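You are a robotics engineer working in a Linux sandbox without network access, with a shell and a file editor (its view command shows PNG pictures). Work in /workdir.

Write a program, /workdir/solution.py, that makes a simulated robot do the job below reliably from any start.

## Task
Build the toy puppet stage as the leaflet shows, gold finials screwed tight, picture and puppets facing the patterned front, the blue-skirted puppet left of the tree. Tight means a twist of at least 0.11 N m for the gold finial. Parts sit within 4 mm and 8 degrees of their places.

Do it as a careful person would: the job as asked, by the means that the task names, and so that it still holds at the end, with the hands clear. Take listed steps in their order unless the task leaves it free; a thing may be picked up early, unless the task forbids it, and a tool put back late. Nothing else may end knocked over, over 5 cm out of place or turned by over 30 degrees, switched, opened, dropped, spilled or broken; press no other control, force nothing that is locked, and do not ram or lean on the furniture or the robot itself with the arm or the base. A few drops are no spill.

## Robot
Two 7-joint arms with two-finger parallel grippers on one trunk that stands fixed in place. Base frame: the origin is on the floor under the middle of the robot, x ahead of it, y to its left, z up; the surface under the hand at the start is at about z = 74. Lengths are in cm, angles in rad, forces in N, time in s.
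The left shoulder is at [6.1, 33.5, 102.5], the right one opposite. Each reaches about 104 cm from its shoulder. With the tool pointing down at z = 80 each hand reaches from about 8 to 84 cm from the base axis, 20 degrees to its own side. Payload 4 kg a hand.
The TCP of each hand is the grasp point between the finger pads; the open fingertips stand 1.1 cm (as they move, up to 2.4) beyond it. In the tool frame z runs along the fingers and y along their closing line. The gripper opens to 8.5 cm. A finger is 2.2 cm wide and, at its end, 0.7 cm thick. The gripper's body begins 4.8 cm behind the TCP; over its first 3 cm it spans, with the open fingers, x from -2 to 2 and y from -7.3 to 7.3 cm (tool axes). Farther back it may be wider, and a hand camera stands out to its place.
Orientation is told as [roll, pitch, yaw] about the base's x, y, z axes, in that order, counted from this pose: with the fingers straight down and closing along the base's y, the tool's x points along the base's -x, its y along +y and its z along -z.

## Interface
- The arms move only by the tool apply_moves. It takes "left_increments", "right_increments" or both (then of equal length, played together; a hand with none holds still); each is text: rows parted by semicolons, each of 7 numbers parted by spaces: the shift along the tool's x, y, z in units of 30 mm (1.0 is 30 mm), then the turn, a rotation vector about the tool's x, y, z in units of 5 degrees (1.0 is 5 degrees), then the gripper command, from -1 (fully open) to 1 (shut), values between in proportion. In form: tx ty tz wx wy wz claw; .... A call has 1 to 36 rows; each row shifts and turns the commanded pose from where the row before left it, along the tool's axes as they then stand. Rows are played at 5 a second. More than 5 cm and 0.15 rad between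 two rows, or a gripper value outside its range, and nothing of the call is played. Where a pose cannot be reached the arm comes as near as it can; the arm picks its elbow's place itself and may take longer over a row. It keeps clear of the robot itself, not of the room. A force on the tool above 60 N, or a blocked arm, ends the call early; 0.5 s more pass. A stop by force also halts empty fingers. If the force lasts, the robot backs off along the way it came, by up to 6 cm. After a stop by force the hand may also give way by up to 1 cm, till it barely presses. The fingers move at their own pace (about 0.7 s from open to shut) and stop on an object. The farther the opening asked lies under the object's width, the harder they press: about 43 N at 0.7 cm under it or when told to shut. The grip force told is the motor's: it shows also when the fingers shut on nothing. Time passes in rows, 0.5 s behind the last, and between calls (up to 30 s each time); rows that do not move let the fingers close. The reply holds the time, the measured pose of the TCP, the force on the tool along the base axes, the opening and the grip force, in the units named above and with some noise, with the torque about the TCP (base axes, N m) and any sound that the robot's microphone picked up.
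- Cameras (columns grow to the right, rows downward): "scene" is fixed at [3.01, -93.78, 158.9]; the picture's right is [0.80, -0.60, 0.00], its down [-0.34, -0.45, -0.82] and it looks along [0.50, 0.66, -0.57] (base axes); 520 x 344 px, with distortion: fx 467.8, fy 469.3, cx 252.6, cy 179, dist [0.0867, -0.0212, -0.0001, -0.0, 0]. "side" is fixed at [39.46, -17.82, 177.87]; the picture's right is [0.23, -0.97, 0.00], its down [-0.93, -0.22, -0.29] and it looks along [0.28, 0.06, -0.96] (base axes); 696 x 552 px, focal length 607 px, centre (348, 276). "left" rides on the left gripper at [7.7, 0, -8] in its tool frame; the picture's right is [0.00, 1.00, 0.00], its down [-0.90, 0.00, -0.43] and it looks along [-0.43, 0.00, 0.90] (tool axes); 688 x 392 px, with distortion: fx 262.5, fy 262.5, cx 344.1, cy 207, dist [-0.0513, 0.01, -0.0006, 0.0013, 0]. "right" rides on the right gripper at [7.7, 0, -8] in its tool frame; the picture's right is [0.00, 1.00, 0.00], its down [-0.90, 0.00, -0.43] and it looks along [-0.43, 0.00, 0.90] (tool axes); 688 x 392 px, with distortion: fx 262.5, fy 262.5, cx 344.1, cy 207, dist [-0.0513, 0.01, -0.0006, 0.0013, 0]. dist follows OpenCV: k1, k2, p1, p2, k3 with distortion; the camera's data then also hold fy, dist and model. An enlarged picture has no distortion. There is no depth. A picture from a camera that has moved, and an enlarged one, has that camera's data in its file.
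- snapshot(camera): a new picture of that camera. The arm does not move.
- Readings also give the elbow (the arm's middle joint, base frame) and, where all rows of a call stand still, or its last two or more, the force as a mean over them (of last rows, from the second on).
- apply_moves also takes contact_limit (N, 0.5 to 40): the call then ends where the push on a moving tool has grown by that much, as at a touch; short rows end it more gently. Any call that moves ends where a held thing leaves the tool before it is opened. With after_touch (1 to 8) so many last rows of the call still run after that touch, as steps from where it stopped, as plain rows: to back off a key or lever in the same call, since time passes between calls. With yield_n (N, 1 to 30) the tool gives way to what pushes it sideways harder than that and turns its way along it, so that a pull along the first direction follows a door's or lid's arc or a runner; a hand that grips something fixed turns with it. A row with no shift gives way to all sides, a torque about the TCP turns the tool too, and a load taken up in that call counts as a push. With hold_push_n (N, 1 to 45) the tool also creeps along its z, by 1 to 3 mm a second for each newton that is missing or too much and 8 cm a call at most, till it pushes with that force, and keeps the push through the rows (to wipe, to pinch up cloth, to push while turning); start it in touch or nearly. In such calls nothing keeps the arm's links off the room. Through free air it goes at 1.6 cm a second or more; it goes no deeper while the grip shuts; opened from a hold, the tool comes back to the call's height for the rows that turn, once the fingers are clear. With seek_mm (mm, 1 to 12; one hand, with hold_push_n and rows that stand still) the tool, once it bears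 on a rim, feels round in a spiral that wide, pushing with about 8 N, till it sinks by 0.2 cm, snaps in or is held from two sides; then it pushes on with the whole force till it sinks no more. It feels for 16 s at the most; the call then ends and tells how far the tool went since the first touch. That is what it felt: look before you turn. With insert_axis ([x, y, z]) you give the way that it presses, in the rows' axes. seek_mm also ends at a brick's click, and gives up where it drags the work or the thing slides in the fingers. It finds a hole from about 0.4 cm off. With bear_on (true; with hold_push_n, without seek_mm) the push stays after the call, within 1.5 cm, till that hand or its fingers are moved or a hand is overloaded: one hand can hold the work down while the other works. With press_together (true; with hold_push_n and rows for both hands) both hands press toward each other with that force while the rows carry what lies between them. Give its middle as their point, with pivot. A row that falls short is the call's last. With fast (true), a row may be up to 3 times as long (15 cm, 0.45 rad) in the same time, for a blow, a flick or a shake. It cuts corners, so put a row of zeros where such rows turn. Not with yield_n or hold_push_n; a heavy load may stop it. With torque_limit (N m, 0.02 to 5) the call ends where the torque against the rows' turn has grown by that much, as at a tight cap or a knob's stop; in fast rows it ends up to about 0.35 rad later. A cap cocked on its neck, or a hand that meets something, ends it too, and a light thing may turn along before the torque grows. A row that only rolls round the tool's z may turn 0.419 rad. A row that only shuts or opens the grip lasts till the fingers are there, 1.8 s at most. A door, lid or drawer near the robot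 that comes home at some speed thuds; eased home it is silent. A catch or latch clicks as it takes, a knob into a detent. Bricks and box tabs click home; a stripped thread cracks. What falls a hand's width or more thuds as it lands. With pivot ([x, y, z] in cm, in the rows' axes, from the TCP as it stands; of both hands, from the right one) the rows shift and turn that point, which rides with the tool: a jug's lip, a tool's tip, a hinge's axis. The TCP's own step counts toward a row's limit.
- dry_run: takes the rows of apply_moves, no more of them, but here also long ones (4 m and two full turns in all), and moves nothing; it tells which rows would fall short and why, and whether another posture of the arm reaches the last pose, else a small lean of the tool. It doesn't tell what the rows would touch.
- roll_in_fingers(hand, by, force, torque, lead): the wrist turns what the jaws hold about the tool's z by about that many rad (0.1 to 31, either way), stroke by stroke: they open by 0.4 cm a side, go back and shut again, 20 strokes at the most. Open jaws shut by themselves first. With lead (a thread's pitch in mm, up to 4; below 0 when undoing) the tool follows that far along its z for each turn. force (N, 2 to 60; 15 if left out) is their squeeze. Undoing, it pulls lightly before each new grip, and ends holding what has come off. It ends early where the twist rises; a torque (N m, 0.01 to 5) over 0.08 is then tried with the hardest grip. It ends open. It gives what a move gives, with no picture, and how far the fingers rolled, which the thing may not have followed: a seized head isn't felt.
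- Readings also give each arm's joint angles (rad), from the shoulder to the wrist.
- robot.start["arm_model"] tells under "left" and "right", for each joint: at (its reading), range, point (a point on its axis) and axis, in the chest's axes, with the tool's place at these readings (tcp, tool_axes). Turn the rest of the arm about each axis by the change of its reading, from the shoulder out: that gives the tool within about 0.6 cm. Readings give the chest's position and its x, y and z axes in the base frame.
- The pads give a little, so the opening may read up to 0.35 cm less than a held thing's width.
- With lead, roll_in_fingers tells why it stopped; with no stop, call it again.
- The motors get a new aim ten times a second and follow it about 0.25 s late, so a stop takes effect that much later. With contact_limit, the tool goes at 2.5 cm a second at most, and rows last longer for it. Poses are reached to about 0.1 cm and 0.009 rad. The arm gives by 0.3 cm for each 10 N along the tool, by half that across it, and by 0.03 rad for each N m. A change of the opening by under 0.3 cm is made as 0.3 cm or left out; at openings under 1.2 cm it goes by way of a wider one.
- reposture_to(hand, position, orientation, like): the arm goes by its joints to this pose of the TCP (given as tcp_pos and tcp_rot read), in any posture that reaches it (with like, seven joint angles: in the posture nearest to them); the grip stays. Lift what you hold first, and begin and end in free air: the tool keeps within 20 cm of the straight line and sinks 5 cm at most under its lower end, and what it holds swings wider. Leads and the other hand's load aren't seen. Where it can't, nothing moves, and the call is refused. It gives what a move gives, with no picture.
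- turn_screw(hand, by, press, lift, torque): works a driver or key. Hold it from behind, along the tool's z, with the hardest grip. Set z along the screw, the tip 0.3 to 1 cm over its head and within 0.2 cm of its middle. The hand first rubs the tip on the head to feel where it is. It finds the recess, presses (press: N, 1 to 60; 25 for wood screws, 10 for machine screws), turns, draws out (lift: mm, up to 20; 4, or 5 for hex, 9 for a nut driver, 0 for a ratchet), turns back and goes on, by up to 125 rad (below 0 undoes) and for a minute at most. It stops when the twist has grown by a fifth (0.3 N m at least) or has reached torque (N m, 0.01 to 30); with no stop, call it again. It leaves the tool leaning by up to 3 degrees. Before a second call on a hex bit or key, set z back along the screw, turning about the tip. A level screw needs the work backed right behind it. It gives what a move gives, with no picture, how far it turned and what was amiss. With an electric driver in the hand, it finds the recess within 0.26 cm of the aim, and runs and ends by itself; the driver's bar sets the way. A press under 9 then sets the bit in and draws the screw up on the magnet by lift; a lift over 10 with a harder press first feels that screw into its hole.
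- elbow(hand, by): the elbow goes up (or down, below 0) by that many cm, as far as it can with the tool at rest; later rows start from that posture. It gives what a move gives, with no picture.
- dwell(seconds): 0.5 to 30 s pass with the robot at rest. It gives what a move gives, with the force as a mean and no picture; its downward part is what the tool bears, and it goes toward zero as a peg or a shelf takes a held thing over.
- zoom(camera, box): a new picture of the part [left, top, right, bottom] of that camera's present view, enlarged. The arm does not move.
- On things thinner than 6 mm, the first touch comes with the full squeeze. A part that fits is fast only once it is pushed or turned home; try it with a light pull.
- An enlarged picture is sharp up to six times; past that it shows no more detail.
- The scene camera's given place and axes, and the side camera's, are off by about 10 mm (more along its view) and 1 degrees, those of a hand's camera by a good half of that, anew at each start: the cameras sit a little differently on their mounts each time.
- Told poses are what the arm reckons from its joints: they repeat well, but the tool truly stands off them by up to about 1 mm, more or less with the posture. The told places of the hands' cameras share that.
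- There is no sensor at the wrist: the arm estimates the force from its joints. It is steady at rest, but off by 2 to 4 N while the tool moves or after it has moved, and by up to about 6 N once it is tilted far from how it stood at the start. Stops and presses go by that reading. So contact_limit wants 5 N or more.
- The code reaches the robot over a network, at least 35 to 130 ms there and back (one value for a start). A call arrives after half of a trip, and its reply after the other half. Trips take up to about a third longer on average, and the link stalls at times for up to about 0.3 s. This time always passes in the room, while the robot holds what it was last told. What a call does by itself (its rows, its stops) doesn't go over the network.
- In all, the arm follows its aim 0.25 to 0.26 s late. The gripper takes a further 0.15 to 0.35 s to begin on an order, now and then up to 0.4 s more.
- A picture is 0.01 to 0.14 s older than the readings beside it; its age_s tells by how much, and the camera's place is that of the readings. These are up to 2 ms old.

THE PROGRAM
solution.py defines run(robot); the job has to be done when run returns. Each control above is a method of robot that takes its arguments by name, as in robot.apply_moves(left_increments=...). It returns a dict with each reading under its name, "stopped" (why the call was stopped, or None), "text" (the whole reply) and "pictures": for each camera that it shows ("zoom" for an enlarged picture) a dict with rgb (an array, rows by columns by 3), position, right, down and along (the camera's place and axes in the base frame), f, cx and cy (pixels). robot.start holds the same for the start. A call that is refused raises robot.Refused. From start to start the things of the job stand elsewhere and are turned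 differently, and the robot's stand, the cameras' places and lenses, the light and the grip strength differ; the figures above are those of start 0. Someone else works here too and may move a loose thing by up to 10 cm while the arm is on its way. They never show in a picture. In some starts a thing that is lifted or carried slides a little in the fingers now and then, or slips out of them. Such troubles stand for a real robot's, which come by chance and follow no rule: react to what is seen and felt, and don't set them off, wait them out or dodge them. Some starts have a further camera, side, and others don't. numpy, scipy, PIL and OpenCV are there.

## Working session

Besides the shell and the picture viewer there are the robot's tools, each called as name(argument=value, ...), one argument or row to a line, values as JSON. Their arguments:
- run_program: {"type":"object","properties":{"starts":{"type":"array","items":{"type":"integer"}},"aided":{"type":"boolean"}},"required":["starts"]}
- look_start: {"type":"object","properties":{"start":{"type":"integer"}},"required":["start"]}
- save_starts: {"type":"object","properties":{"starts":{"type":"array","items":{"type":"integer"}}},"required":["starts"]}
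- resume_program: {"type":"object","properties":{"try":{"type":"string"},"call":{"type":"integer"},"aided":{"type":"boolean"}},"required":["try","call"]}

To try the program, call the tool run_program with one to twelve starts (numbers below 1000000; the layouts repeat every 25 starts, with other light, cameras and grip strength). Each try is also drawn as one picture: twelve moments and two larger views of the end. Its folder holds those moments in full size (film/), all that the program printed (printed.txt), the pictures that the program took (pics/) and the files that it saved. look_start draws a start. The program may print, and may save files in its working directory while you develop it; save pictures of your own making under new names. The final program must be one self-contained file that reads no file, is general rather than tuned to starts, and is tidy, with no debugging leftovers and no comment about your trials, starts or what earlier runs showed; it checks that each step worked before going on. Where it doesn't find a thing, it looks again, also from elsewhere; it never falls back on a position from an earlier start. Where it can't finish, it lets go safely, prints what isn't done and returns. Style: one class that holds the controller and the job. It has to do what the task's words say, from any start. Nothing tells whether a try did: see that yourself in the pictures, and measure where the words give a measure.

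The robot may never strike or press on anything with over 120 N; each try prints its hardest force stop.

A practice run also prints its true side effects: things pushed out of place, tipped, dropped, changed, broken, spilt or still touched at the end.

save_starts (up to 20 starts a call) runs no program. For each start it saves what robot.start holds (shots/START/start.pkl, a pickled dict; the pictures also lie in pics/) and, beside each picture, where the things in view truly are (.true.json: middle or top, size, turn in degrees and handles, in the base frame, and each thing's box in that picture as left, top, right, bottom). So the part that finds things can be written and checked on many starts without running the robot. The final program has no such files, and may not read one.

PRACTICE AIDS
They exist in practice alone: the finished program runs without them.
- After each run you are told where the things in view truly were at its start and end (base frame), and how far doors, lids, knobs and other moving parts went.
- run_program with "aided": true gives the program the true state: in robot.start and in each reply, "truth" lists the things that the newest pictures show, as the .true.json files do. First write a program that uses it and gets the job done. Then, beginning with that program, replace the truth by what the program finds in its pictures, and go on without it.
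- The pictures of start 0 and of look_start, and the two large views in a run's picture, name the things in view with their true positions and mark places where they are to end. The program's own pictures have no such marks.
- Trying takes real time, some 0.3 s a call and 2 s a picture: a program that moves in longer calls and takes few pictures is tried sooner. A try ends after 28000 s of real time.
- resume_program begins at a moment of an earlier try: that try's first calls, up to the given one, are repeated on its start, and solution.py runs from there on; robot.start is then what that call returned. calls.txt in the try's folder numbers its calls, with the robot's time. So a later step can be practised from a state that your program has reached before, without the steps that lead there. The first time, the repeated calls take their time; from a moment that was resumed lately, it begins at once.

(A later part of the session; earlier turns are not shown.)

```bash
cd /workdir && cat work/src/c_seeing.py
```

```text
# --------------------------------------------------------------------------------- seeing

def tones(colours):
    logs = np.log(colours + 0.06)
    return np.stack([logs[..., 0] - logs[..., 1], logs[..., 1] - logs[..., 2], logs.mean(-1)], -1)


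def likeness(tone, colour):
    """From 0 to 1: how well tones suit a colour."""
    misfit = (((tone - TONE[colour]) / SPREAD[colour]) ** 2).sum(-1)
    return 1 / (1 + (misfit / 3.5) ** 3)


def camera_of(picture):
    axes = np.transpose([picture["right"], picture["down"], picture["along"]])
    return pose(picture["position"], Rotation.from_matrix(axes).as_matrix())


def project(view, points):
    """Column, row and depth of points in a picture."""
    local = (points - view.pose[:3, 3]) @ view.pose[:3, :3]
    depth = local[..., 2]
    scale = view.f / np.maximum(depth, 0.5)
    return local[..., 0] * scale + view.cx, local[..., 1] * scale + view.cy, depth


def rays_of(view, columns, rows):
    local = np.c_[(columns - view.cx) / view.f, (rows - view.cy) / view.f, np.ones(len(rows))]
    return unit(local) @ view.pose[:3, :3].T


def pixels(view, points):
    """The pixels that points fall on, and whether the picture shows them past the robot."""
    column, row, depth = project(view, points)
    height, width = view.cover.shape
    inside = (column > 3) & (column < width - 4) & (row > 3) & (row < height - 4) & (depth > 2)
    row, column = (np.where(inside, value + 0.5, 0).astype(int) for value in (row, column))
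    return row, column, inside & (view.cover[row, column] > depth)


def table_grey(view, rgb):
    """The bare table's colour, which all colours in that camera's pictures are taken against."""
    row, column, seen = pixels(view, grid(np.arange(52, 80), np.arange(-50, 35), [TABLE_Z]))
    colours = np.float64(rgb[row[seen], column[seen]])
    tint = np.ptp(np.log(colours + 10), axis=1)
    return np.median(colours[tint <= np.median(tint)], 0)


def ball_depth(eye, rays, balls):
    """How far rays go before they meet one of the robot's balls."""
    centres, radii = np.float32(balls[:, :3] - eye), np.float32(balls[:, 3] * 1.1 + 0.1)
    span, middle = norm(centres, axis=1), unit(rays.mean(0))
    cone = np.arccos(np.clip((rays @ middle).min(), -1, 1))
    near = (span > radii + 1.2) & (np.arccos(np.clip(unit(centres) @ middle, -1, 1))
                                   < cone + 1.6 * radii / span)
    along = np.float32(rays) @ centres[near].T
    met = (along > 0) & (along ** 2 > (span ** 2 - radii ** 2)[near])
    return np.where(met, along, np.inf).min(1, initial=np.inf)


def robot_cover(view, balls, size):
    """The depth at which the robot's own links block each pixel."""
    rows, columns = (np.arange(2, side, 5) for side in size)
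    rays = rays_of(view, *grid(rows, columns).T[::-1])
    depth = ball_depth(view.pose[:3, 3], rays, balls) * (rays @ view.pose[:3, 2])
    return cv2.resize(np.float32(depth.reshape(len(rows), -1)), size[::-1],
                      interpolation=cv2.INTER_NEAREST)


def colour_maps(view):
    if view.maps is None:
        tone = tones(cv2.GaussianBlur(view.image, (0, 0), 0.7))
        view.maps = np.array([likeness(tone, k) for k in range(len(COLOURS))], np.float16)
    return view.maps


def template(form, frame, view, level=None, count=160):
    """Points of a part's look from a camera: in its colours within, not in them just outside.

    Whatever lies under the height `level` is taken as hidden in a socket.
    """
    eye = view.pose[:3, 3]
    ahead = unit(place(frame, form.middle) - eye)
    across = unit(np.cross(ahead, Z + 0.01 * X))
    lens = Record(pose=pose(eye, np.c_[across, np.cross(ahead, across), ahead]), cx=0, cy=0,
                  f=norm(place(frame, form.middle) - eye) / form.grain)
    column, row, _ = project(lens, place(frame, form.corners))
    axes = [np.arange(max(v.min(), -45) - 1.5, min(v.max(), 45) + 2) for v in (column, row)]
    size = [len(axis) for axis in axes]
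    rays = rays_of(lens, *grid(*axes).T)
    depth, hit = cast(form, place(inv(frame), eye), rays @ frame[:3, :3])
    inside = np.isfinite(depth)
    depth[~inside] = 0
    if level is not None:
        inside &= eye[2] + rays[:, 2] * depth > level
    colour = np.where(inside, form.colour[hit] + 1, 0)
    near_colour, near_depth = (
        cv2.dilate((value * inside).astype(np.float32).reshape(size), np.ones((3, 3))).ravel()
        for value in (colour, depth))
    colour = np.where(inside, colour, near_colour).astype(int) - 1
    inner = inside & ~(form.hole | form.vague)[hit]
    weight = np.where(inner, np.maximum(np.bincount(colour[inner], minlength=len(COLOURS)),
                                        10)[colour] ** -0.4, 0)
    ring = ~inside & (colour >= 0)
    weight = weight / (weight.sum() + 1e-9) - 0.7 * ring / max(ring.sum(), 1)
    order = np.lexsort((np.random.default_rng(0).random(len(weight)), weight))
    total = np.cumsum(np.abs(weight[order]))
    picked = order[np.searchsorted(total, (np.arange(count) + 0.5) / count * total[-1])]
    points = eye + rays[picked] * np.where(inside, depth, near_depth)[picked, None]
    return Record(points=place(inv(frame), points), colour=colour[picked],
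                  weight=np.sign(weight[picked]) * total[-1] / count)


def copies(frame, offsets):
    frames = np.repeat(frame[None], len(offsets), 0)
    frames[:, :3, 3] += offsets
    return frames


def agreement(views, templates, frames):
    """How well the pictures bear out each of several poses of a part: about 0 to 1."""
    score, shown = 0, 0
    for view, look in zip(views, templates):
        points = look.points @ frames[:, :3, :3].transpose(0, 2, 1) + frames[:, None, :3, 3]
        row, column, seen = pixels(view, points)
        score = score + (colour_maps(view)[look.colour, row, column] * seen) @ look.weight
        shown = shown + seen @ np.maximum(look.weight, 0)
    return score / np.maximum(shown, 0.6)


def match(form, views, frames, shifts, axis, level=None):
    """The best pose among `frames` moved by `shifts`, refined by turning about `axis`."""
    def best_of(templates, trials):
        scores = agreement(views, templates, trials)
        return scores.max(), trials[scores.argmax()]

    def looks(frame):
        return [template(form, frame, view, level) for view in views]

    first = unit(np.cross(axis, [0.6, 0.48, 0.64]))
    nearby = grid(spaced(2, 1), spaced(2, 1)) @ [first, np.cross(axis, first)]
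    found = sorted((best_of(looks(frame), copies(frame, shifts)) for frame in frames),
                   key=lambda entry: -entry[0])[:3]
    for k, (score, frame) in enumerate(found):
        for step in (0.7 * form.grain, 0.3 * form.grain):
            twists = spaced(2, 1) * step / form.radius * 1.5
            trials = [copies(about(place(frame, form.middle), twist * axis) @ frame,
                             nearby * step) for twist in twists]
            score, frame = best_of(looks(frame), np.vstack(trials))
        found[k] = score, frame
    return max(found, key=lambda entry: entry[0])


def likely_places(form, views, rest, places, count):
    """The few of many places, each with a turn, that look most like a part resting there."""
    middle, yaws = places.mean(0), np.linspace(0, 2 * np.pi, form.turns, endpoint=False)
    frames = [pose(middle, turn(yaw * Z)) @ rest for yaw in yaws]
    heat = np.array([agreement(views, [template(form, frame, view, None, 50) for view in views],
                               copies(frame, places - middle)) for frame in frames])
    peaks = []
    for _ in range(count):
        k, best = np.unravel_index(heat.argmax(), heat.shape)
        peaks.append(shifted(frames[k], places[best] - middle))
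        heat[:, norm(places - places[best], axis=1) < 4 + 0.3 * form.radius] = -9
    return peaks


def blocked(eye, points, parts, margin=0.2):
    """Which points a camera cannot see for the parts in front of them."""
    reach, rays = norm(points - eye, axis=1), unit(points - eye)
    hidden = np.zeros(len(points), bool)
    for part in parts:
        near = norm(np.cross(rays, place(part.pose, part.form.middle) - eye), axis=1)
        near = near < part.form.radius
        if near.any():
            depth, _ = cast(part.form, place(inv(part.pose), eye), rays[near] @ part.pose[:3, :3])
            hidden[near] |= depth < reach[near] - margin
    return hidden


def doubt(sights):
    """How unsure a point's place over the table is, when it is seen along some lines."""
    sights = np.reshape(sights, (-1, 3))
    known = np.diag([0.02, 0.02, 0.1]) + len(sights) * np.eye(3) - sights.T @ sights
    return np.sqrt(np.trace(inv(known)[:2, :2]))


def outline(part, view, parts):
    """Visible points of a part's outline, with the outward normal and inner colour of each."""
    form, eye = part.form, place(inv(part.pose), view.pose[:3, 3])
    facing = form.sides[..., :3] @ eye + form.sides[..., 3] > 0
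    edges = np.flatnonzero(facing[:, 0] != facing[:, 1])
    start, span = form.ends[edges, 0], form.ends[edges, 1] - form.ends[edges, 0]
    spacing = max(0.1, 5 * norm(eye - form.middle) / view.f)
    counts = np.ceil(norm(span, axis=1) / spacing).astype(int)
    of = np.repeat(np.arange(len(edges)), counts)
    share = (np.arange(len(of)) - (np.cumsum(counts) - counts)[of] + 0.5) / counts[of]
    points, owner = start[of] + share[:, None] * span[of], form.owner[edges][of]
    length = norm(np.cross(span[of], unit(points - eye)), axis=1) / counts[of]
    normal = unit(np.cross(span[of], points - eye))
    normal *= np.sign((normal * form.sides[edges, :, :3].sum(1)[of]).sum(1))[:, None]
    rounded = np.abs(normal) * form.rounding[owner]
    points -= normal * (rounded.sum(1) - norm(rounded, axis=1))[:, None]
    normal[form.hole[owner]] *= -1
    keep = np.flatnonzero(pixels(view, place(part.pose, points))[2] & (length > 0.02))
    keep = keep[~blocked(view.pose[:3, 3], place(part.pose, points[keep]), parts)]
    (depth, beside), (inner_depth, inner) = (
        cast(form, eye, unit(points[keep] + offset * normal[keep] - eye)) for offset in (0.07, -0.12))
    colour, hole = form.colour[owner[keep]], form.hole[owner[keep]] | form.hole[beside]
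    seam = np.isfinite(depth) & ((form.colour[beside] == colour) & ~hole | form.vague[beside])
    keep = keep[~seam & np.isfinite(inner_depth) & (form.colour[inner] == colour) & ~form.vague[inner]]
    return Record(points=place(part.pose, points[keep]), length=length[keep],
                  normal=normal[keep] @ part.pose[:3, :3].T, colour=form.colour[owner[keep]])


def find_edges(view, edge, reach):
    """Adds to each outline point the offsets and strengths of the three best edges near it."""
    column, row, depth = project(view, edge.points)
    normal = edge.normal @ view.pose[:3, :2]
    scale = view.f / (depth * norm(normal, axis=1))
    step = max(0.6, reach * np.median(scale) / 16)
    normal, offsets = unit(normal), spaced(20, 1) * step
    image = cv2.GaussianBlur(view.image, (0, 0), max(0.7, 0.6 * step))
    profile = 0
    for aside in (-2, 0, 2):
        at = [centre[:, None] + normal[:, k, None] * offsets + sign * aside * normal[:, 1 - k, None]
              for k, centre, sign in ((0, column, 1), (1, row, -1))]
        profile = profile + cv2.remap(image, *np.float32(at), cv2.INTER_LINEAR,
                                      borderMode=cv2.BORDER_REPLICATE) / 3
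    slope = norm(profile[:, 2:] - profile[:, :-2], axis=2) / (profile[:, 1:-1].mean(2) + 0.3)
    like = likeness(tones(profile), edge.colour[:, None])
    before, peak, after = slope[:, 1:-3], slope[:, 2:-2], slope[:, 3:-1]
    strength = np.tanh(peak / 0.25) * (0.1 + like[:, :-6]) * (1 - 0.6 * like[:, 6:])
    strength *= (peak > before) & (peak >= after)
    where = offsets[3:-3] + step * (after - before) / (2 * (2 * peak - before - after) + 1e-9)
    best = np.argsort(-strength, axis=1)[:, :3]
    edge.strength = np.take_along_axis(strength, best, 1)
    edge.offset = np.take_along_axis(where, best, 1) / scale[:, None] * (edge.strength > 0)
    edge.noise = np.hypot(0.02, 0.7 / scale)


def leverage(frame, edge):
    """How outline points move along their normals with a small motion of a frame."""
    arms = np.cross(edge.points - frame[:3, 3], edge.normal)
    return np.c_[edge.normal @ frame[:3, :3], arms @ frame[:3, :3]]


def nudge(step):
    return pose(step[:3], turn(step[3:]))


def in_view(part, view):
    column, row, depth = project(view, place(part.pose, part.form.middle))
    height, width = view.cover.shape
    margin = 1.5 * part.form.radius * view.f / max(depth - part.form.radius, 1)
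    return -margin < column < width + margin and -margin < row < height + margin


def fit(freedoms, views, parts, reaches=(0.45, 0.18), mounts=None):
    """Moves parts so that their outlines lie on the pictures' edges.

    `freedoms` holds (group, frame, spreads): how far a group of parts may move together along
    and about the frame's axes. Each picture may be a little off by itself; with `mounts`, the
    cameras' places on the hands are fitted too. A part's `fit` tells how much of its visible
    outline was found, and its `seen` how long that outline is.
    """
    groups, frames, spreads = (list(column) for column in zip(*freedoms))
    member = {part.name: [any(other is part for other in group) for group in groups]
              for part in parts}
    moving = [part for part in parts if any(member[part.name])]
    spreads += [(0.08,) * 3 + (0.0015,) * 3] * len(views)
    spreads += [(0.7,) * 3 + (0.015,) * 3] * (2 if mounts else 0)
    stiffness = np.ravel(spreads) ** -2.0
    moved = np.zeros(len(stiffness))
    for part in moving:
        part.fit = part.seen = 0.0
    for reach in reaches:
        edges = []
        for (v, view), (p, part) in itertools.product(enumerate(views), enumerate(moving)):
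            edge = outline(part, view, parts) if in_view(part, view) else None
            if edge and len(edge.points):
                find_edges(view, edge, reach)
                slopes = np.zeros((len(edge.points), len(spreads), 6))
                for g in np.flatnonzero(member[part.name]):
                    slopes[:, g] = leverage(frames[g], edge)
                slopes[:, len(groups) + v] = -leverage(view.pose, edge)
                if mounts:
                    slopes[:, HANDS.index(view.hand) - 2] = slopes[:, len(groups) + v]
                worth = edge.length * 2 / (1 + edge.length.sum() / 8)
                edges.append((slopes.reshape(len(slopes), -1), edge.offset, edge.strength,
                              edge.noise, edge.length, worth, np.full(len(slopes), p)))
        if not edges:
            return
        slopes, offset, strength, noise, length, worth, owner = map(np.concatenate, zip(*edges))
        step = np.zeros(len(stiffness))
        for blur in np.r_[reach * 0.6 * 0.72 ** np.arange(8), 0, 0]:
            width = np.hypot(blur, 1.5 * noise)[:, None]
            odds = strength * np.exp(-0.5 * ((offset - (slopes @ step)[:, None]) / width) ** 2)
            found = odds.sum(1) / (odds.sum(1) + 0.1)
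            target = (odds * offset).sum(1) / (odds.sum(1) + 1e-12)
            weighted = slopes.T * (found * worth / (noise ** 2 + (blur / 3) ** 2))
            step = np.linalg.solve(weighted @ slopes + np.diag(stiffness),
                                   weighted @ target - stiffness * moved)
        moved += step
        steps = step.reshape(-1, 6)
        for g, group in enumerate(groups):
            change = frames[g] @ nudge(steps[g]) @ inv(frames[g])
            frames[g] = change @ frames[g]
            for part in group:
                part.pose = change @ part.pose
        for p, part in enumerate(moving):
            part.seen = length[owner == p].sum()
            part.fit = (found * length)[owner == p].sum() / (part.seen + 1)
        for v, view in enumerate(views):
            shared = steps[HANDS.index(view.hand) - 2] if mounts else 0
            view.pose = view.pose @ nudge(steps[len(groups) + v] + shared)
        for k, hand in enumerate(HANDS if mounts else ()):
            mounts[hand] = mounts[hand] @ nudge(steps[k - 2])


def fluting(view, finial):
    """The ripple of light and shade round a finial's cone. Its phase turns with the flutes."""
    angles, radii = grid(np.arange(120) * np.pi / 60, np.linspace(0.4, 1.1, 12)).T
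    cone = np.c_[radii * np.cos(angles), radii * np.sin(angles), 3.03 - 1.275 * radii]
    row, column, _ = pixels(view, finial.pose[:3, 3] + cone)
    shade = np.log(view.image[row, column].sum(1) + 0.1).reshape(120, -1)
    return np.fft.fft(shade, axis=0)[FLUTES - 2:FLUTES + 3]


def borne_out(parts):
    """The share of some fitted parts' outlines that was found; middling if little was in view."""
    return (sum(part.fit * part.seen for part in parts) + 1.5) / (sum(part.seen for part in parts) + 3)


def trial(part, frame, spreads, views, parts, reaches):
    """A copy of a part, fitted from a guessed pose and given a score by outline and colours."""
    guess = Record(**{**vars(part), "pose": frame})
    others = [item for item in parts if item is not part]
    fit([([guess], *spreads)], [Record(**vars(view)) for view in views], others + [guess], reaches)
    looks = [template(part.form, guess.pose, view) for view in views]
    guess.score = guess.fit + agreement(views, looks, guess.pose[None])[0]
    return guess
```

```bash
cd /workdir && cat work/src/d_arm.py work/src/e_plan.py
```

```text
# ---------------------------------------------------------------------------- arm and hand

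WIDEST = 8.5
CAMERA_AT = (7.7, 0, -8)
ROOMY = 4.0


def fingertip(opening):
    """How far the fingertips stand beyond the TCP."""
    return np.sqrt(5.71 ** 2 - (opening / 2 - 0.49) ** 2) - 3.2


def hand_balls(opening):
    """The gripper, its camera and the wrist as balls (x, y, z, radius) in the tool frame."""
    lean = np.arcsin((np.clip(opening, 0, WIDEST) / 2 - 0.49) / 5.71)
    swing = np.array([np.sin(lean), np.cos(lean)]) * 5.71
    shut = 0.72 - lean
    inner, outer = np.array([1.27, -7.66]), np.array([3.06, -8.3])
    knee = outer + 3.17 * np.array([np.cos(shut - 0.12), np.sin(shut - 0.12)])
    tip, face = fingertip(opening), opening / 2
    chains = [((face + 0.35, tip - 0.35), (face + 0.35, tip - 3.4), 6, (-0.75, 0, 0.75), 0.35),
              ((face + 0.85, tip - 1.3), (face + 0.95, tip - 4.2), 4, (-0.3, 0.3), 0.55),
              (outer + swing, knee, 6, (-0.65, 0.65), 0.72),
              (inner + swing + (0.6, 0), inner + swing + (1, 0), 1, (-0.65, 0.65), 0.72),
              (inner + 0.85 * swing + (0.15, 0), inner, 5, (-1.4, 0, 1.4), 0.55),
              ((knee + outer) / 2, outer, 2, (-0.65, 0.65), 0.8)]
    balls = [(x, side * y, z, radius) for start, end, count, across, radius in chains
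             for y, z in np.linspace(start, end, count) for x in across for side in SIDES]
    balls += [(0, y, -6.9, 2.1) for y in (-1.6, 1.6)]
    balls += [(0, 0, z, 3.9) for z in (-11, -14, -17, -20)]
    balls += [(0, 0, z, 4.7) for z in (-24, -27.5, -31)]
    balls += [(x, y, -10.1, 2) for x in (-4.2, 5.5, 8.2) for y in (-0.8, 0.8)]
    balls += [(5.9, y, -15.2, 2.1) for y in (-2.8, 0, 2.8)]
    return np.array(balls)


def arm_of(model, chest):
    """An arm's joints as twists in the base frame, with its shoulder and its links' lengths."""
    axes, points = unit(np.array(model["axis"])) @ chest[:3, :3].T, place(chest, model["point"])
    twists = np.zeros((7, 4, 4))
    twists[:, :3, :3], twists[:, :3, 3] = np.cross(np.eye(3), axes[:, None]), np.cross(points, axes)
    rotation = Rotation.from_matrix(np.transpose(model["tool_axes"])).as_matrix()
    low, high = np.transpose(model["range"])
    arm = Record(at=np.array(model["at"]), low=low, high=high, twists=twists,
                 squares=twists @ twists, tool=chest @ pose(model["tcp"], rotation),
                 lines=np.stack([np.c_[points, np.ones(7)], np.c_[axes, np.zeros(7)]], 2))
    tool, points, axes = forward(arm, np.zeros(7))
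    arm.upper, arm.lower, arm.hand = np.diff(np.r_[points[[1, 3, 5], 2], tool[2, 3]])
    arm.shoulder, arm.reach = np.r_[points[0, :2], points[1, 2]], arm.upper + arm.lower - 0.5
    arm.signs, arm.stretched = np.sign(axes[range(7), [2, 1] * 3 + [2]]), tool[:3, :3]
    return arm


def forward(arm, joints):
    """The tool's pose, and a point and the direction of each joint's axis."""
    angles = (joints - arm.at)[:, None, None]
    steps = np.eye(4) + np.sin(angles) * arm.twists + (1 - np.cos(angles)) * arm.squares
    frames = np.array(list(itertools.accumulate(steps, np.matmul)))
    lines = frames @ arm.lines
    return frames[-1] @ arm.tool, lines[:, :3, 0], lines[:, :3, 1]


def wrist_of(arm, tools):
    """From the shoulder to the wrist."""
    return tools[..., :3, 3] - arm.hand * tools[..., :3, 2] - arm.shoulder


def within_reach(arm, tool):
    """The pose, drawn level toward the shoulder if the arm is too short for it."""
    wrist = wrist_of(arm, tool)
    spare = np.sqrt(max((arm.reach - 0.1) ** 2 - wrist[2] ** 2, 0)) - norm(wrist[:2])
    return shifted(tool, min(spare, 0) * unit(wrist * (1, 1, 0)))


def postures(arm, tool):
    """The joint angles that give a pose, with the elbow swung to various sides."""
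    def angles(frames):
        return np.c_[np.arctan2(frames[:, 1, 2], frames[:, 0, 2]), np.arccos(frames[:, 2, 2]),
                     np.arctan2(frames[:, 2, 1], -frames[:, 2, 0])]

    wrist = wrist_of(arm, tool)
    span, ahead = min(norm(wrist), arm.reach), unit(wrist)
    out = np.clip((arm.upper ** 2 - arm.lower ** 2 + span ** 2) / (2 * span), 0, arm.upper - 0.1)
    aside, swings = unit(np.cross(Z, ahead)), spaced(1.2, 0.15)[:, None]
    elbows = out * ahead + np.sqrt(arm.upper ** 2 - out ** 2) * (
        np.cos(swings) * np.cross(ahead, aside) + np.sin(swings) * aside)
    first, second = unit(elbows), unit(span * ahead - elbows)
    hinge = unit(np.cross(first, second))
    upper, lower = (np.stack([np.cross(hinge, link), hinge, link], 2) for link in (first, second))
    joints = np.c_[angles(upper), np.arccos((first * second).sum(1)),
                   angles(lower.transpose(0, 2, 1) @ tool[:3, :3] @ arm.stretched.T)]
    for first in (0, 4):
        flipped = joints.copy()
        flipped[:, first:first + 3] = joints[:, first:first + 3] * (1, -1, 1) + (np.pi, 0, np.pi)
        joints = np.vstack([joints, flipped])
    joints = (joints * arm.signs + np.pi) % (2 * np.pi) - np.pi
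    return joints[((joints > arm.low + 0.12) & (joints < arm.high - 0.12)).all(1)]


def strain(arm, joints):
    """A cost for postures near the joints' stops, twisted, or with the elbow swung out or back."""
    room = np.minimum(joints - arm.low, arm.high - joints)[..., [0, 1, 2, 4, 5, 6]]
    twisted = np.maximum(np.abs(joints[..., [0, 2, 4]]) - (1.4, 1.0, 1.3), 0)
    return ((10 * np.maximum(0.5 - room, 0) ** 2).sum(-1) + twisted ** 2 @ (2, 2, 0.3)
            + 2 * (np.sin(joints[..., 1]) * np.sin(joints[..., 2])) ** 2
            + 8 * np.maximum(0.4 - joints[..., 1], 0) ** 2)


def easiest(arm, tool):
    """The posture of least strain for a pose, or None."""
    options = postures(arm, tool)
    return options[strain(arm, options).argmin()] if len(options) else None


def follow(arm, joints, path):
    """The postures in which an arm follows a path with the least motion.

    None if a joint would come to its stop, or whirl round near a singular posture.
    """
    low = np.minimum(arm.low + 0.1, joints - 0.03)
    high = np.maximum(arm.high - 0.1, joints + 0.03)
    trail = []
    for goal in path:
        tool, points, axes = forward(arm, joints)
        error = np.r_[goal[:3, 3] - tool[:3, 3], 30 * turn_of(goal[:3, :3] @ tool[:3, :3].T)]
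        slopes = np.c_[np.cross(axes, tool[:3, 3] - points), 30 * axes]
        step = slopes @ np.linalg.solve(slopes.T @ slopes + 0.5 * np.eye(6), error)
        joints = joints + step
        joints[3] = max(joints[3], 0.15)
        if ((joints < low) | (joints > high)).any() or norm(error) > 8 or norm(step[::2]) > 0.3:
            return None
        trail.append(joints)
    return np.array(trail)


def link_balls(arm, joints):
    """The upper arm and the forearm as balls in the base frame."""
    points = forward(arm, joints)[1]
    return np.vstack([np.linspace([*arm.shoulder, 6], [*points[3], 7], 8),
                      np.linspace([*points[3], 6.5], [*points[5], 5.5], 7)[1:]])


def carried(balls, tools):
    """Balls of the tool frame at each of several poses of the tool."""
    tools = np.reshape(tools, (-1, 4, 4))
    centres = balls[:, :3] @ tools[:, :3, :3].transpose(0, 2, 1) + tools[:, None, :3, 3]
    return np.dstack([centres, np.tile(balls[:, 3], (len(tools), 1))])


def clearance(balls, parts):
    """For each set of balls, the least gap to the parts, up to what counts as roomy."""
    centres, radii = balls[..., :3].reshape(-1, 3), balls[..., 3].ravel()
    gaps = np.full(len(radii), ROOMY)
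    for part in parts:
        local, form = place(inv(part.pose), centres), part.form
        outside = np.maximum(form.low.min(0) - local, local - form.high.max(0)).max(1)
        near = outside - radii < gaps
        if near.any():
            gaps[near] = np.minimum(gaps[near], distance(form, local[near]) - radii[near])
    return gaps.reshape(balls.shape[:-1]).min(-1)


def ball_gap(balls, others):
    """For each set of balls, the least gap to some other balls."""
    spans = (balls[..., :3] ** 2).sum(-1)[..., None] + (others[:, :3] ** 2).sum(1)
    spans = np.sqrt(np.maximum(spans - 2 * balls[..., :3] @ others[:, :3].T, 0))
    return (spans - balls[..., 3:] - others[:, 3]).min((-1, -2))


def paced(path, gaps, longest):
    """One pose a row along a path, slowly at its ends and where things are near."""
    lengths, angles = apart(path[:-1], path[1:])
    swept = lengths + 12 * angles
    from_end = np.minimum(np.cumsum(swept), np.cumsum(swept[::-1])[::-1])
    stride = np.minimum(1.2 + 1.1 * np.maximum(gaps[1:], 0), 0.8 + 0.6 * from_end)
    clock = np.r_[0, np.cumsum(np.max([swept / stride, lengths / longest, angles / 0.14], 0) + 1e-6)]
    marks = np.interp(np.linspace(0, clock[-1], int(clock[-1]) + 2)[1:], clock, range(len(path)))
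    starts = np.minimum(marks.astype(int), len(path) - 2)
    return [between(path[k], path[k + 1], mark - k) for k, mark in zip(starts, marks)]
# ------------------------------------------------------------------------------- handling

def pinches(kind, closings, width, points, tilts, bites, lowest=-np.inf, best=0):
    """Ways to pinch a part: tool poses in its frame, tilted from upright about the closing line.

    The fingertips reach a bite beyond a point, but no lower than `lowest`. The first closing
    line, point and bite and the tilt `best` are liked most.
    """
    grips = []
    for (c, closing), (p, point), (b, bite), tilt, side in itertools.product(
            enumerate(closings), enumerate(np.array(points, float)), enumerate(bites),
            sorted({*tilts, *np.negative(tilts)}), SIDES):
        angle = np.radians(tilt)
        along, across = turn(angle * closing) @ -Z, side * closing
        if abs(tilt) < 80:
            bite = min(bite, (point[2] - lowest - 1.1 * abs(np.sin(angle))) / np.cos(angle))
        tip = point + bite * along
        grips.append(Record(
            pose=pose(tip - fingertip(width) * along, np.c_[np.cross(across, along), across, along]),
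            depth=np.clip(30 - cast(SHAPES[kind], tip - 30 * along, along[None])[0][0], 3, 8),
            width=width, cost=abs(abs(tilt) - best) / 15 + c + 0.4 * p + 0.5 * b))
    return grips


def handling(tips, depth, grips, twins=1, hover=(0, 0, 3), short=0.0, inset=0.0):
    """How a kind of part goes in.

    Its tips sink by `depth` into their mouths, or stop `short` of that; each is aimed an `inset`
    toward the other. It looks the same in `twins` turns about z. It is first measured at `hover`
    from where the tips meet the mouths.
    """
    tips = np.array(tips, float)
    return Record(tips=tips, mouths=tips + depth * Z - inset * np.sign(tips) * Y, depth=depth,
                  grips=grips, twins=twins, hover=np.array(hover, float), short=short)


def both_ends(y, z):
    return [(0, y, z), (0, -y, z)]


def puppet_handling(kind):
    return handling([(0, 0, -1.77)], 1.77,
                    pinches(kind, [Y], 1.85, [(0, 0, 6.7)], (0, 15, 30, 45), [1.4], 5.15))


HANDLING = {
    "post": handling([(0, 0, -1.7)], 1.7, pinches(
        "post", [Y, X], 2.0, [(0, 0, 9.5), (0, 0, 7), (0, 0, 12)], range(45, 136, 15), [1.8],
        best=45)),
    "backdrop": handling(both_ends(11.8, 0), 15, pinches(
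        "backdrop", [X], 0.5, [(0, y, 14.8) for y in (0, 2, -2, 4, -4, 6, -6, 8, -8, 10, -10)],
        range(0, 61, 10), [3.8, 5, 6.2]), hover=(-3.5, 0, 1), inset=0.13),
    "gable": handling(both_ends(STUD_AT[1], 0), 2.8, pinches(
        "gable", [X], 1.3, [(0, 0, 3.7)], (0, 10, 20, 30, 40), [2], 1.85), twins=2),
    "finial": handling([(0, 0, 0)], 1.2, pinches(
        "finial", [Y], 2.5, [(0, 0, 1.4)], (0, 15, 30, 40, 50), [1], 0.3), twins=12, short=0.5),
    "trestle": handling([(0, 0, -1.7)], 1.7, pinches(
        "trestle", [Y], 1.4, [(0, 0, 2.3)], (0, 15, 30, 45), [2], 0.6), twins=2),
    "trunk": handling(both_ends(TRESTLE_AT[1], -1.35), 2.25, pinches(
        "trunk", [X], 3.3, [(0, 0, 0), (0, 3, 0), (0, -3, 0)], (0, 15, 30), [1.2], -1), twins=2,
        hover=(-2, 0, 2), inset=0.06),
    "tree": handling([(0, 0, -1.77)], 1.77, pinches(
        "tree", [X], 0.6, [(0, 0, 5.5)], (0, 15, 30, 45), [1.8])),
    "blue puppet": puppet_handling("blue puppet"), "red puppet": puppet_handling("red puppet"),
}

# The leaflet's steps: name, kind, place and turn on the floor, and what each tip goes into.
HALF_TURN = turn(np.pi * Z)
POSTS, TRESTLES = ("left post", "right post"), ("left trestle", "right trestle")
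FINIALS = ("left finial", "right finial")
STEPS = [
    ("right post", "post", pose((POST_AT[0], -POST_AT[1], 0)), ["floor"]),
    ("left post", "post", pose((*POST_AT, 0), HALF_TURN), ["floor"]),
    ("backdrop", "backdrop", pose((POST_AT[0], 0, 0)), POSTS),
    ("gable", "gable", pose((POST_AT[0], 0, 15)), POSTS),
    ("right finial", "finial", pose((STUD_AT[0], -STUD_AT[1], 16.6)), ["right post"]),
    ("left finial", "finial", pose((*STUD_AT, 16.6)), ["left post"]),
    ("right trestle", "trestle", pose((TRESTLE_AT[0], -TRESTLE_AT[1], 0)), ["floor"]),
    ("left trestle", "trestle", pose((*TRESTLE_AT, 0)), ["floor"]),
    ("trunk", "trunk", pose((TRESTLE_AT[0], 0, 3.3)), TRESTLES),
    ("tree", "tree", pose((TRESTLE_AT[0], 0, 4.7)), ["trunk"]),
    ("blue puppet", "blue puppet", pose((TRESTLE_AT[0], FIGURE_STEP, 4.7)), ["trunk"]),
    ("red puppet", "red puppet", pose((TRESTLE_AT[0], -FIGURE_STEP, 4.7)), ["trunk"]),
]

# Where parts stand in their holders. The three figures may take their sockets in any order.
FIGURES = ("tree", "red puppet", "blue puppet")
FIGURE_SOCKETS = [pose((-4.8, y, 0)) for y in (8.5, 0, -8.5)]
PACKINGS = {
    "floor": [{}],
    "post holder": [{"right post": pose((5, -5, 0)), "left post": pose((5, 5, 0), HALF_TURN),
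                     "right trestle": pose((-5, -5, 0)), "left trestle": pose((-5, 5, 0))}],
    "figure holder": [{"backdrop": pose((5.95, 0, -1.8)), **dict(zip(order, FIGURE_SOCKETS))}
                      for order in itertools.permutations(FIGURES)],
}

# Room that the hands keep out of, from the floor's foot: the wall, and the cabinet with its fan.
ROOM = [block((36, 60), 150, (0, 150)), block((-17, 45), (61, 110), (0, 18)),
        block((-5, 36), (62, 110), (18, 65))]
TABLE = block((-26, 60), 150, (-10, 0))

# How far things may be from where they are thought to be: along and about a frame's axes.
SLIDING = (0.5, 0.5, 0.03, 0.001, 0.001, 0.06)
RESTING = (0.06, 0.06, 0.02, 0.001, 0.001, 0.003)
STANDING = (0.04, 0.04, 0.02, 0.003, 0.003, 0.01)
SWAYING = (0.03, 0.03, 0.02, 0.012, 0.012, 0.01)
CENTRING = (0.3, 0.3, 0.01, 0.001, 0.001, 0.001)
LOOSE = (0.3, 0.3, 0.3, 0.04, 0.04, 0.06)
PINCHED = (0.4, 0.15, 0.4, 0.005, 0.08, 0.005)

APPROACH_GAP, RELEASE_GAP = 1.2, 0.7  # beside each finger
TOUCH = 6  # N
CROSSED = 2.2  # the doubt that is left by two good lines of sight
LEAD = 1.0  # of a long part's first tip over its second
STROKE_STEP, SHORT_STROKE = 0.14, 3  # rad, steps
LIGHT, FIRM = 0.4, 0.75  # squeezes; the light one slips round a finial at about 0.2 N m
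ATTEMPTS = 5
LOOKOUTS = [(0, 0, 0), (6, 10, 0), (6, -12, 0), (-4, 0, -8)]
TRIAL_OFFSETS = np.array([0 * X, 0 * X, X, -X, Y, -Y, *(1.4 * grid(SIDES, SIDES, [0]))]) * 0.07
```

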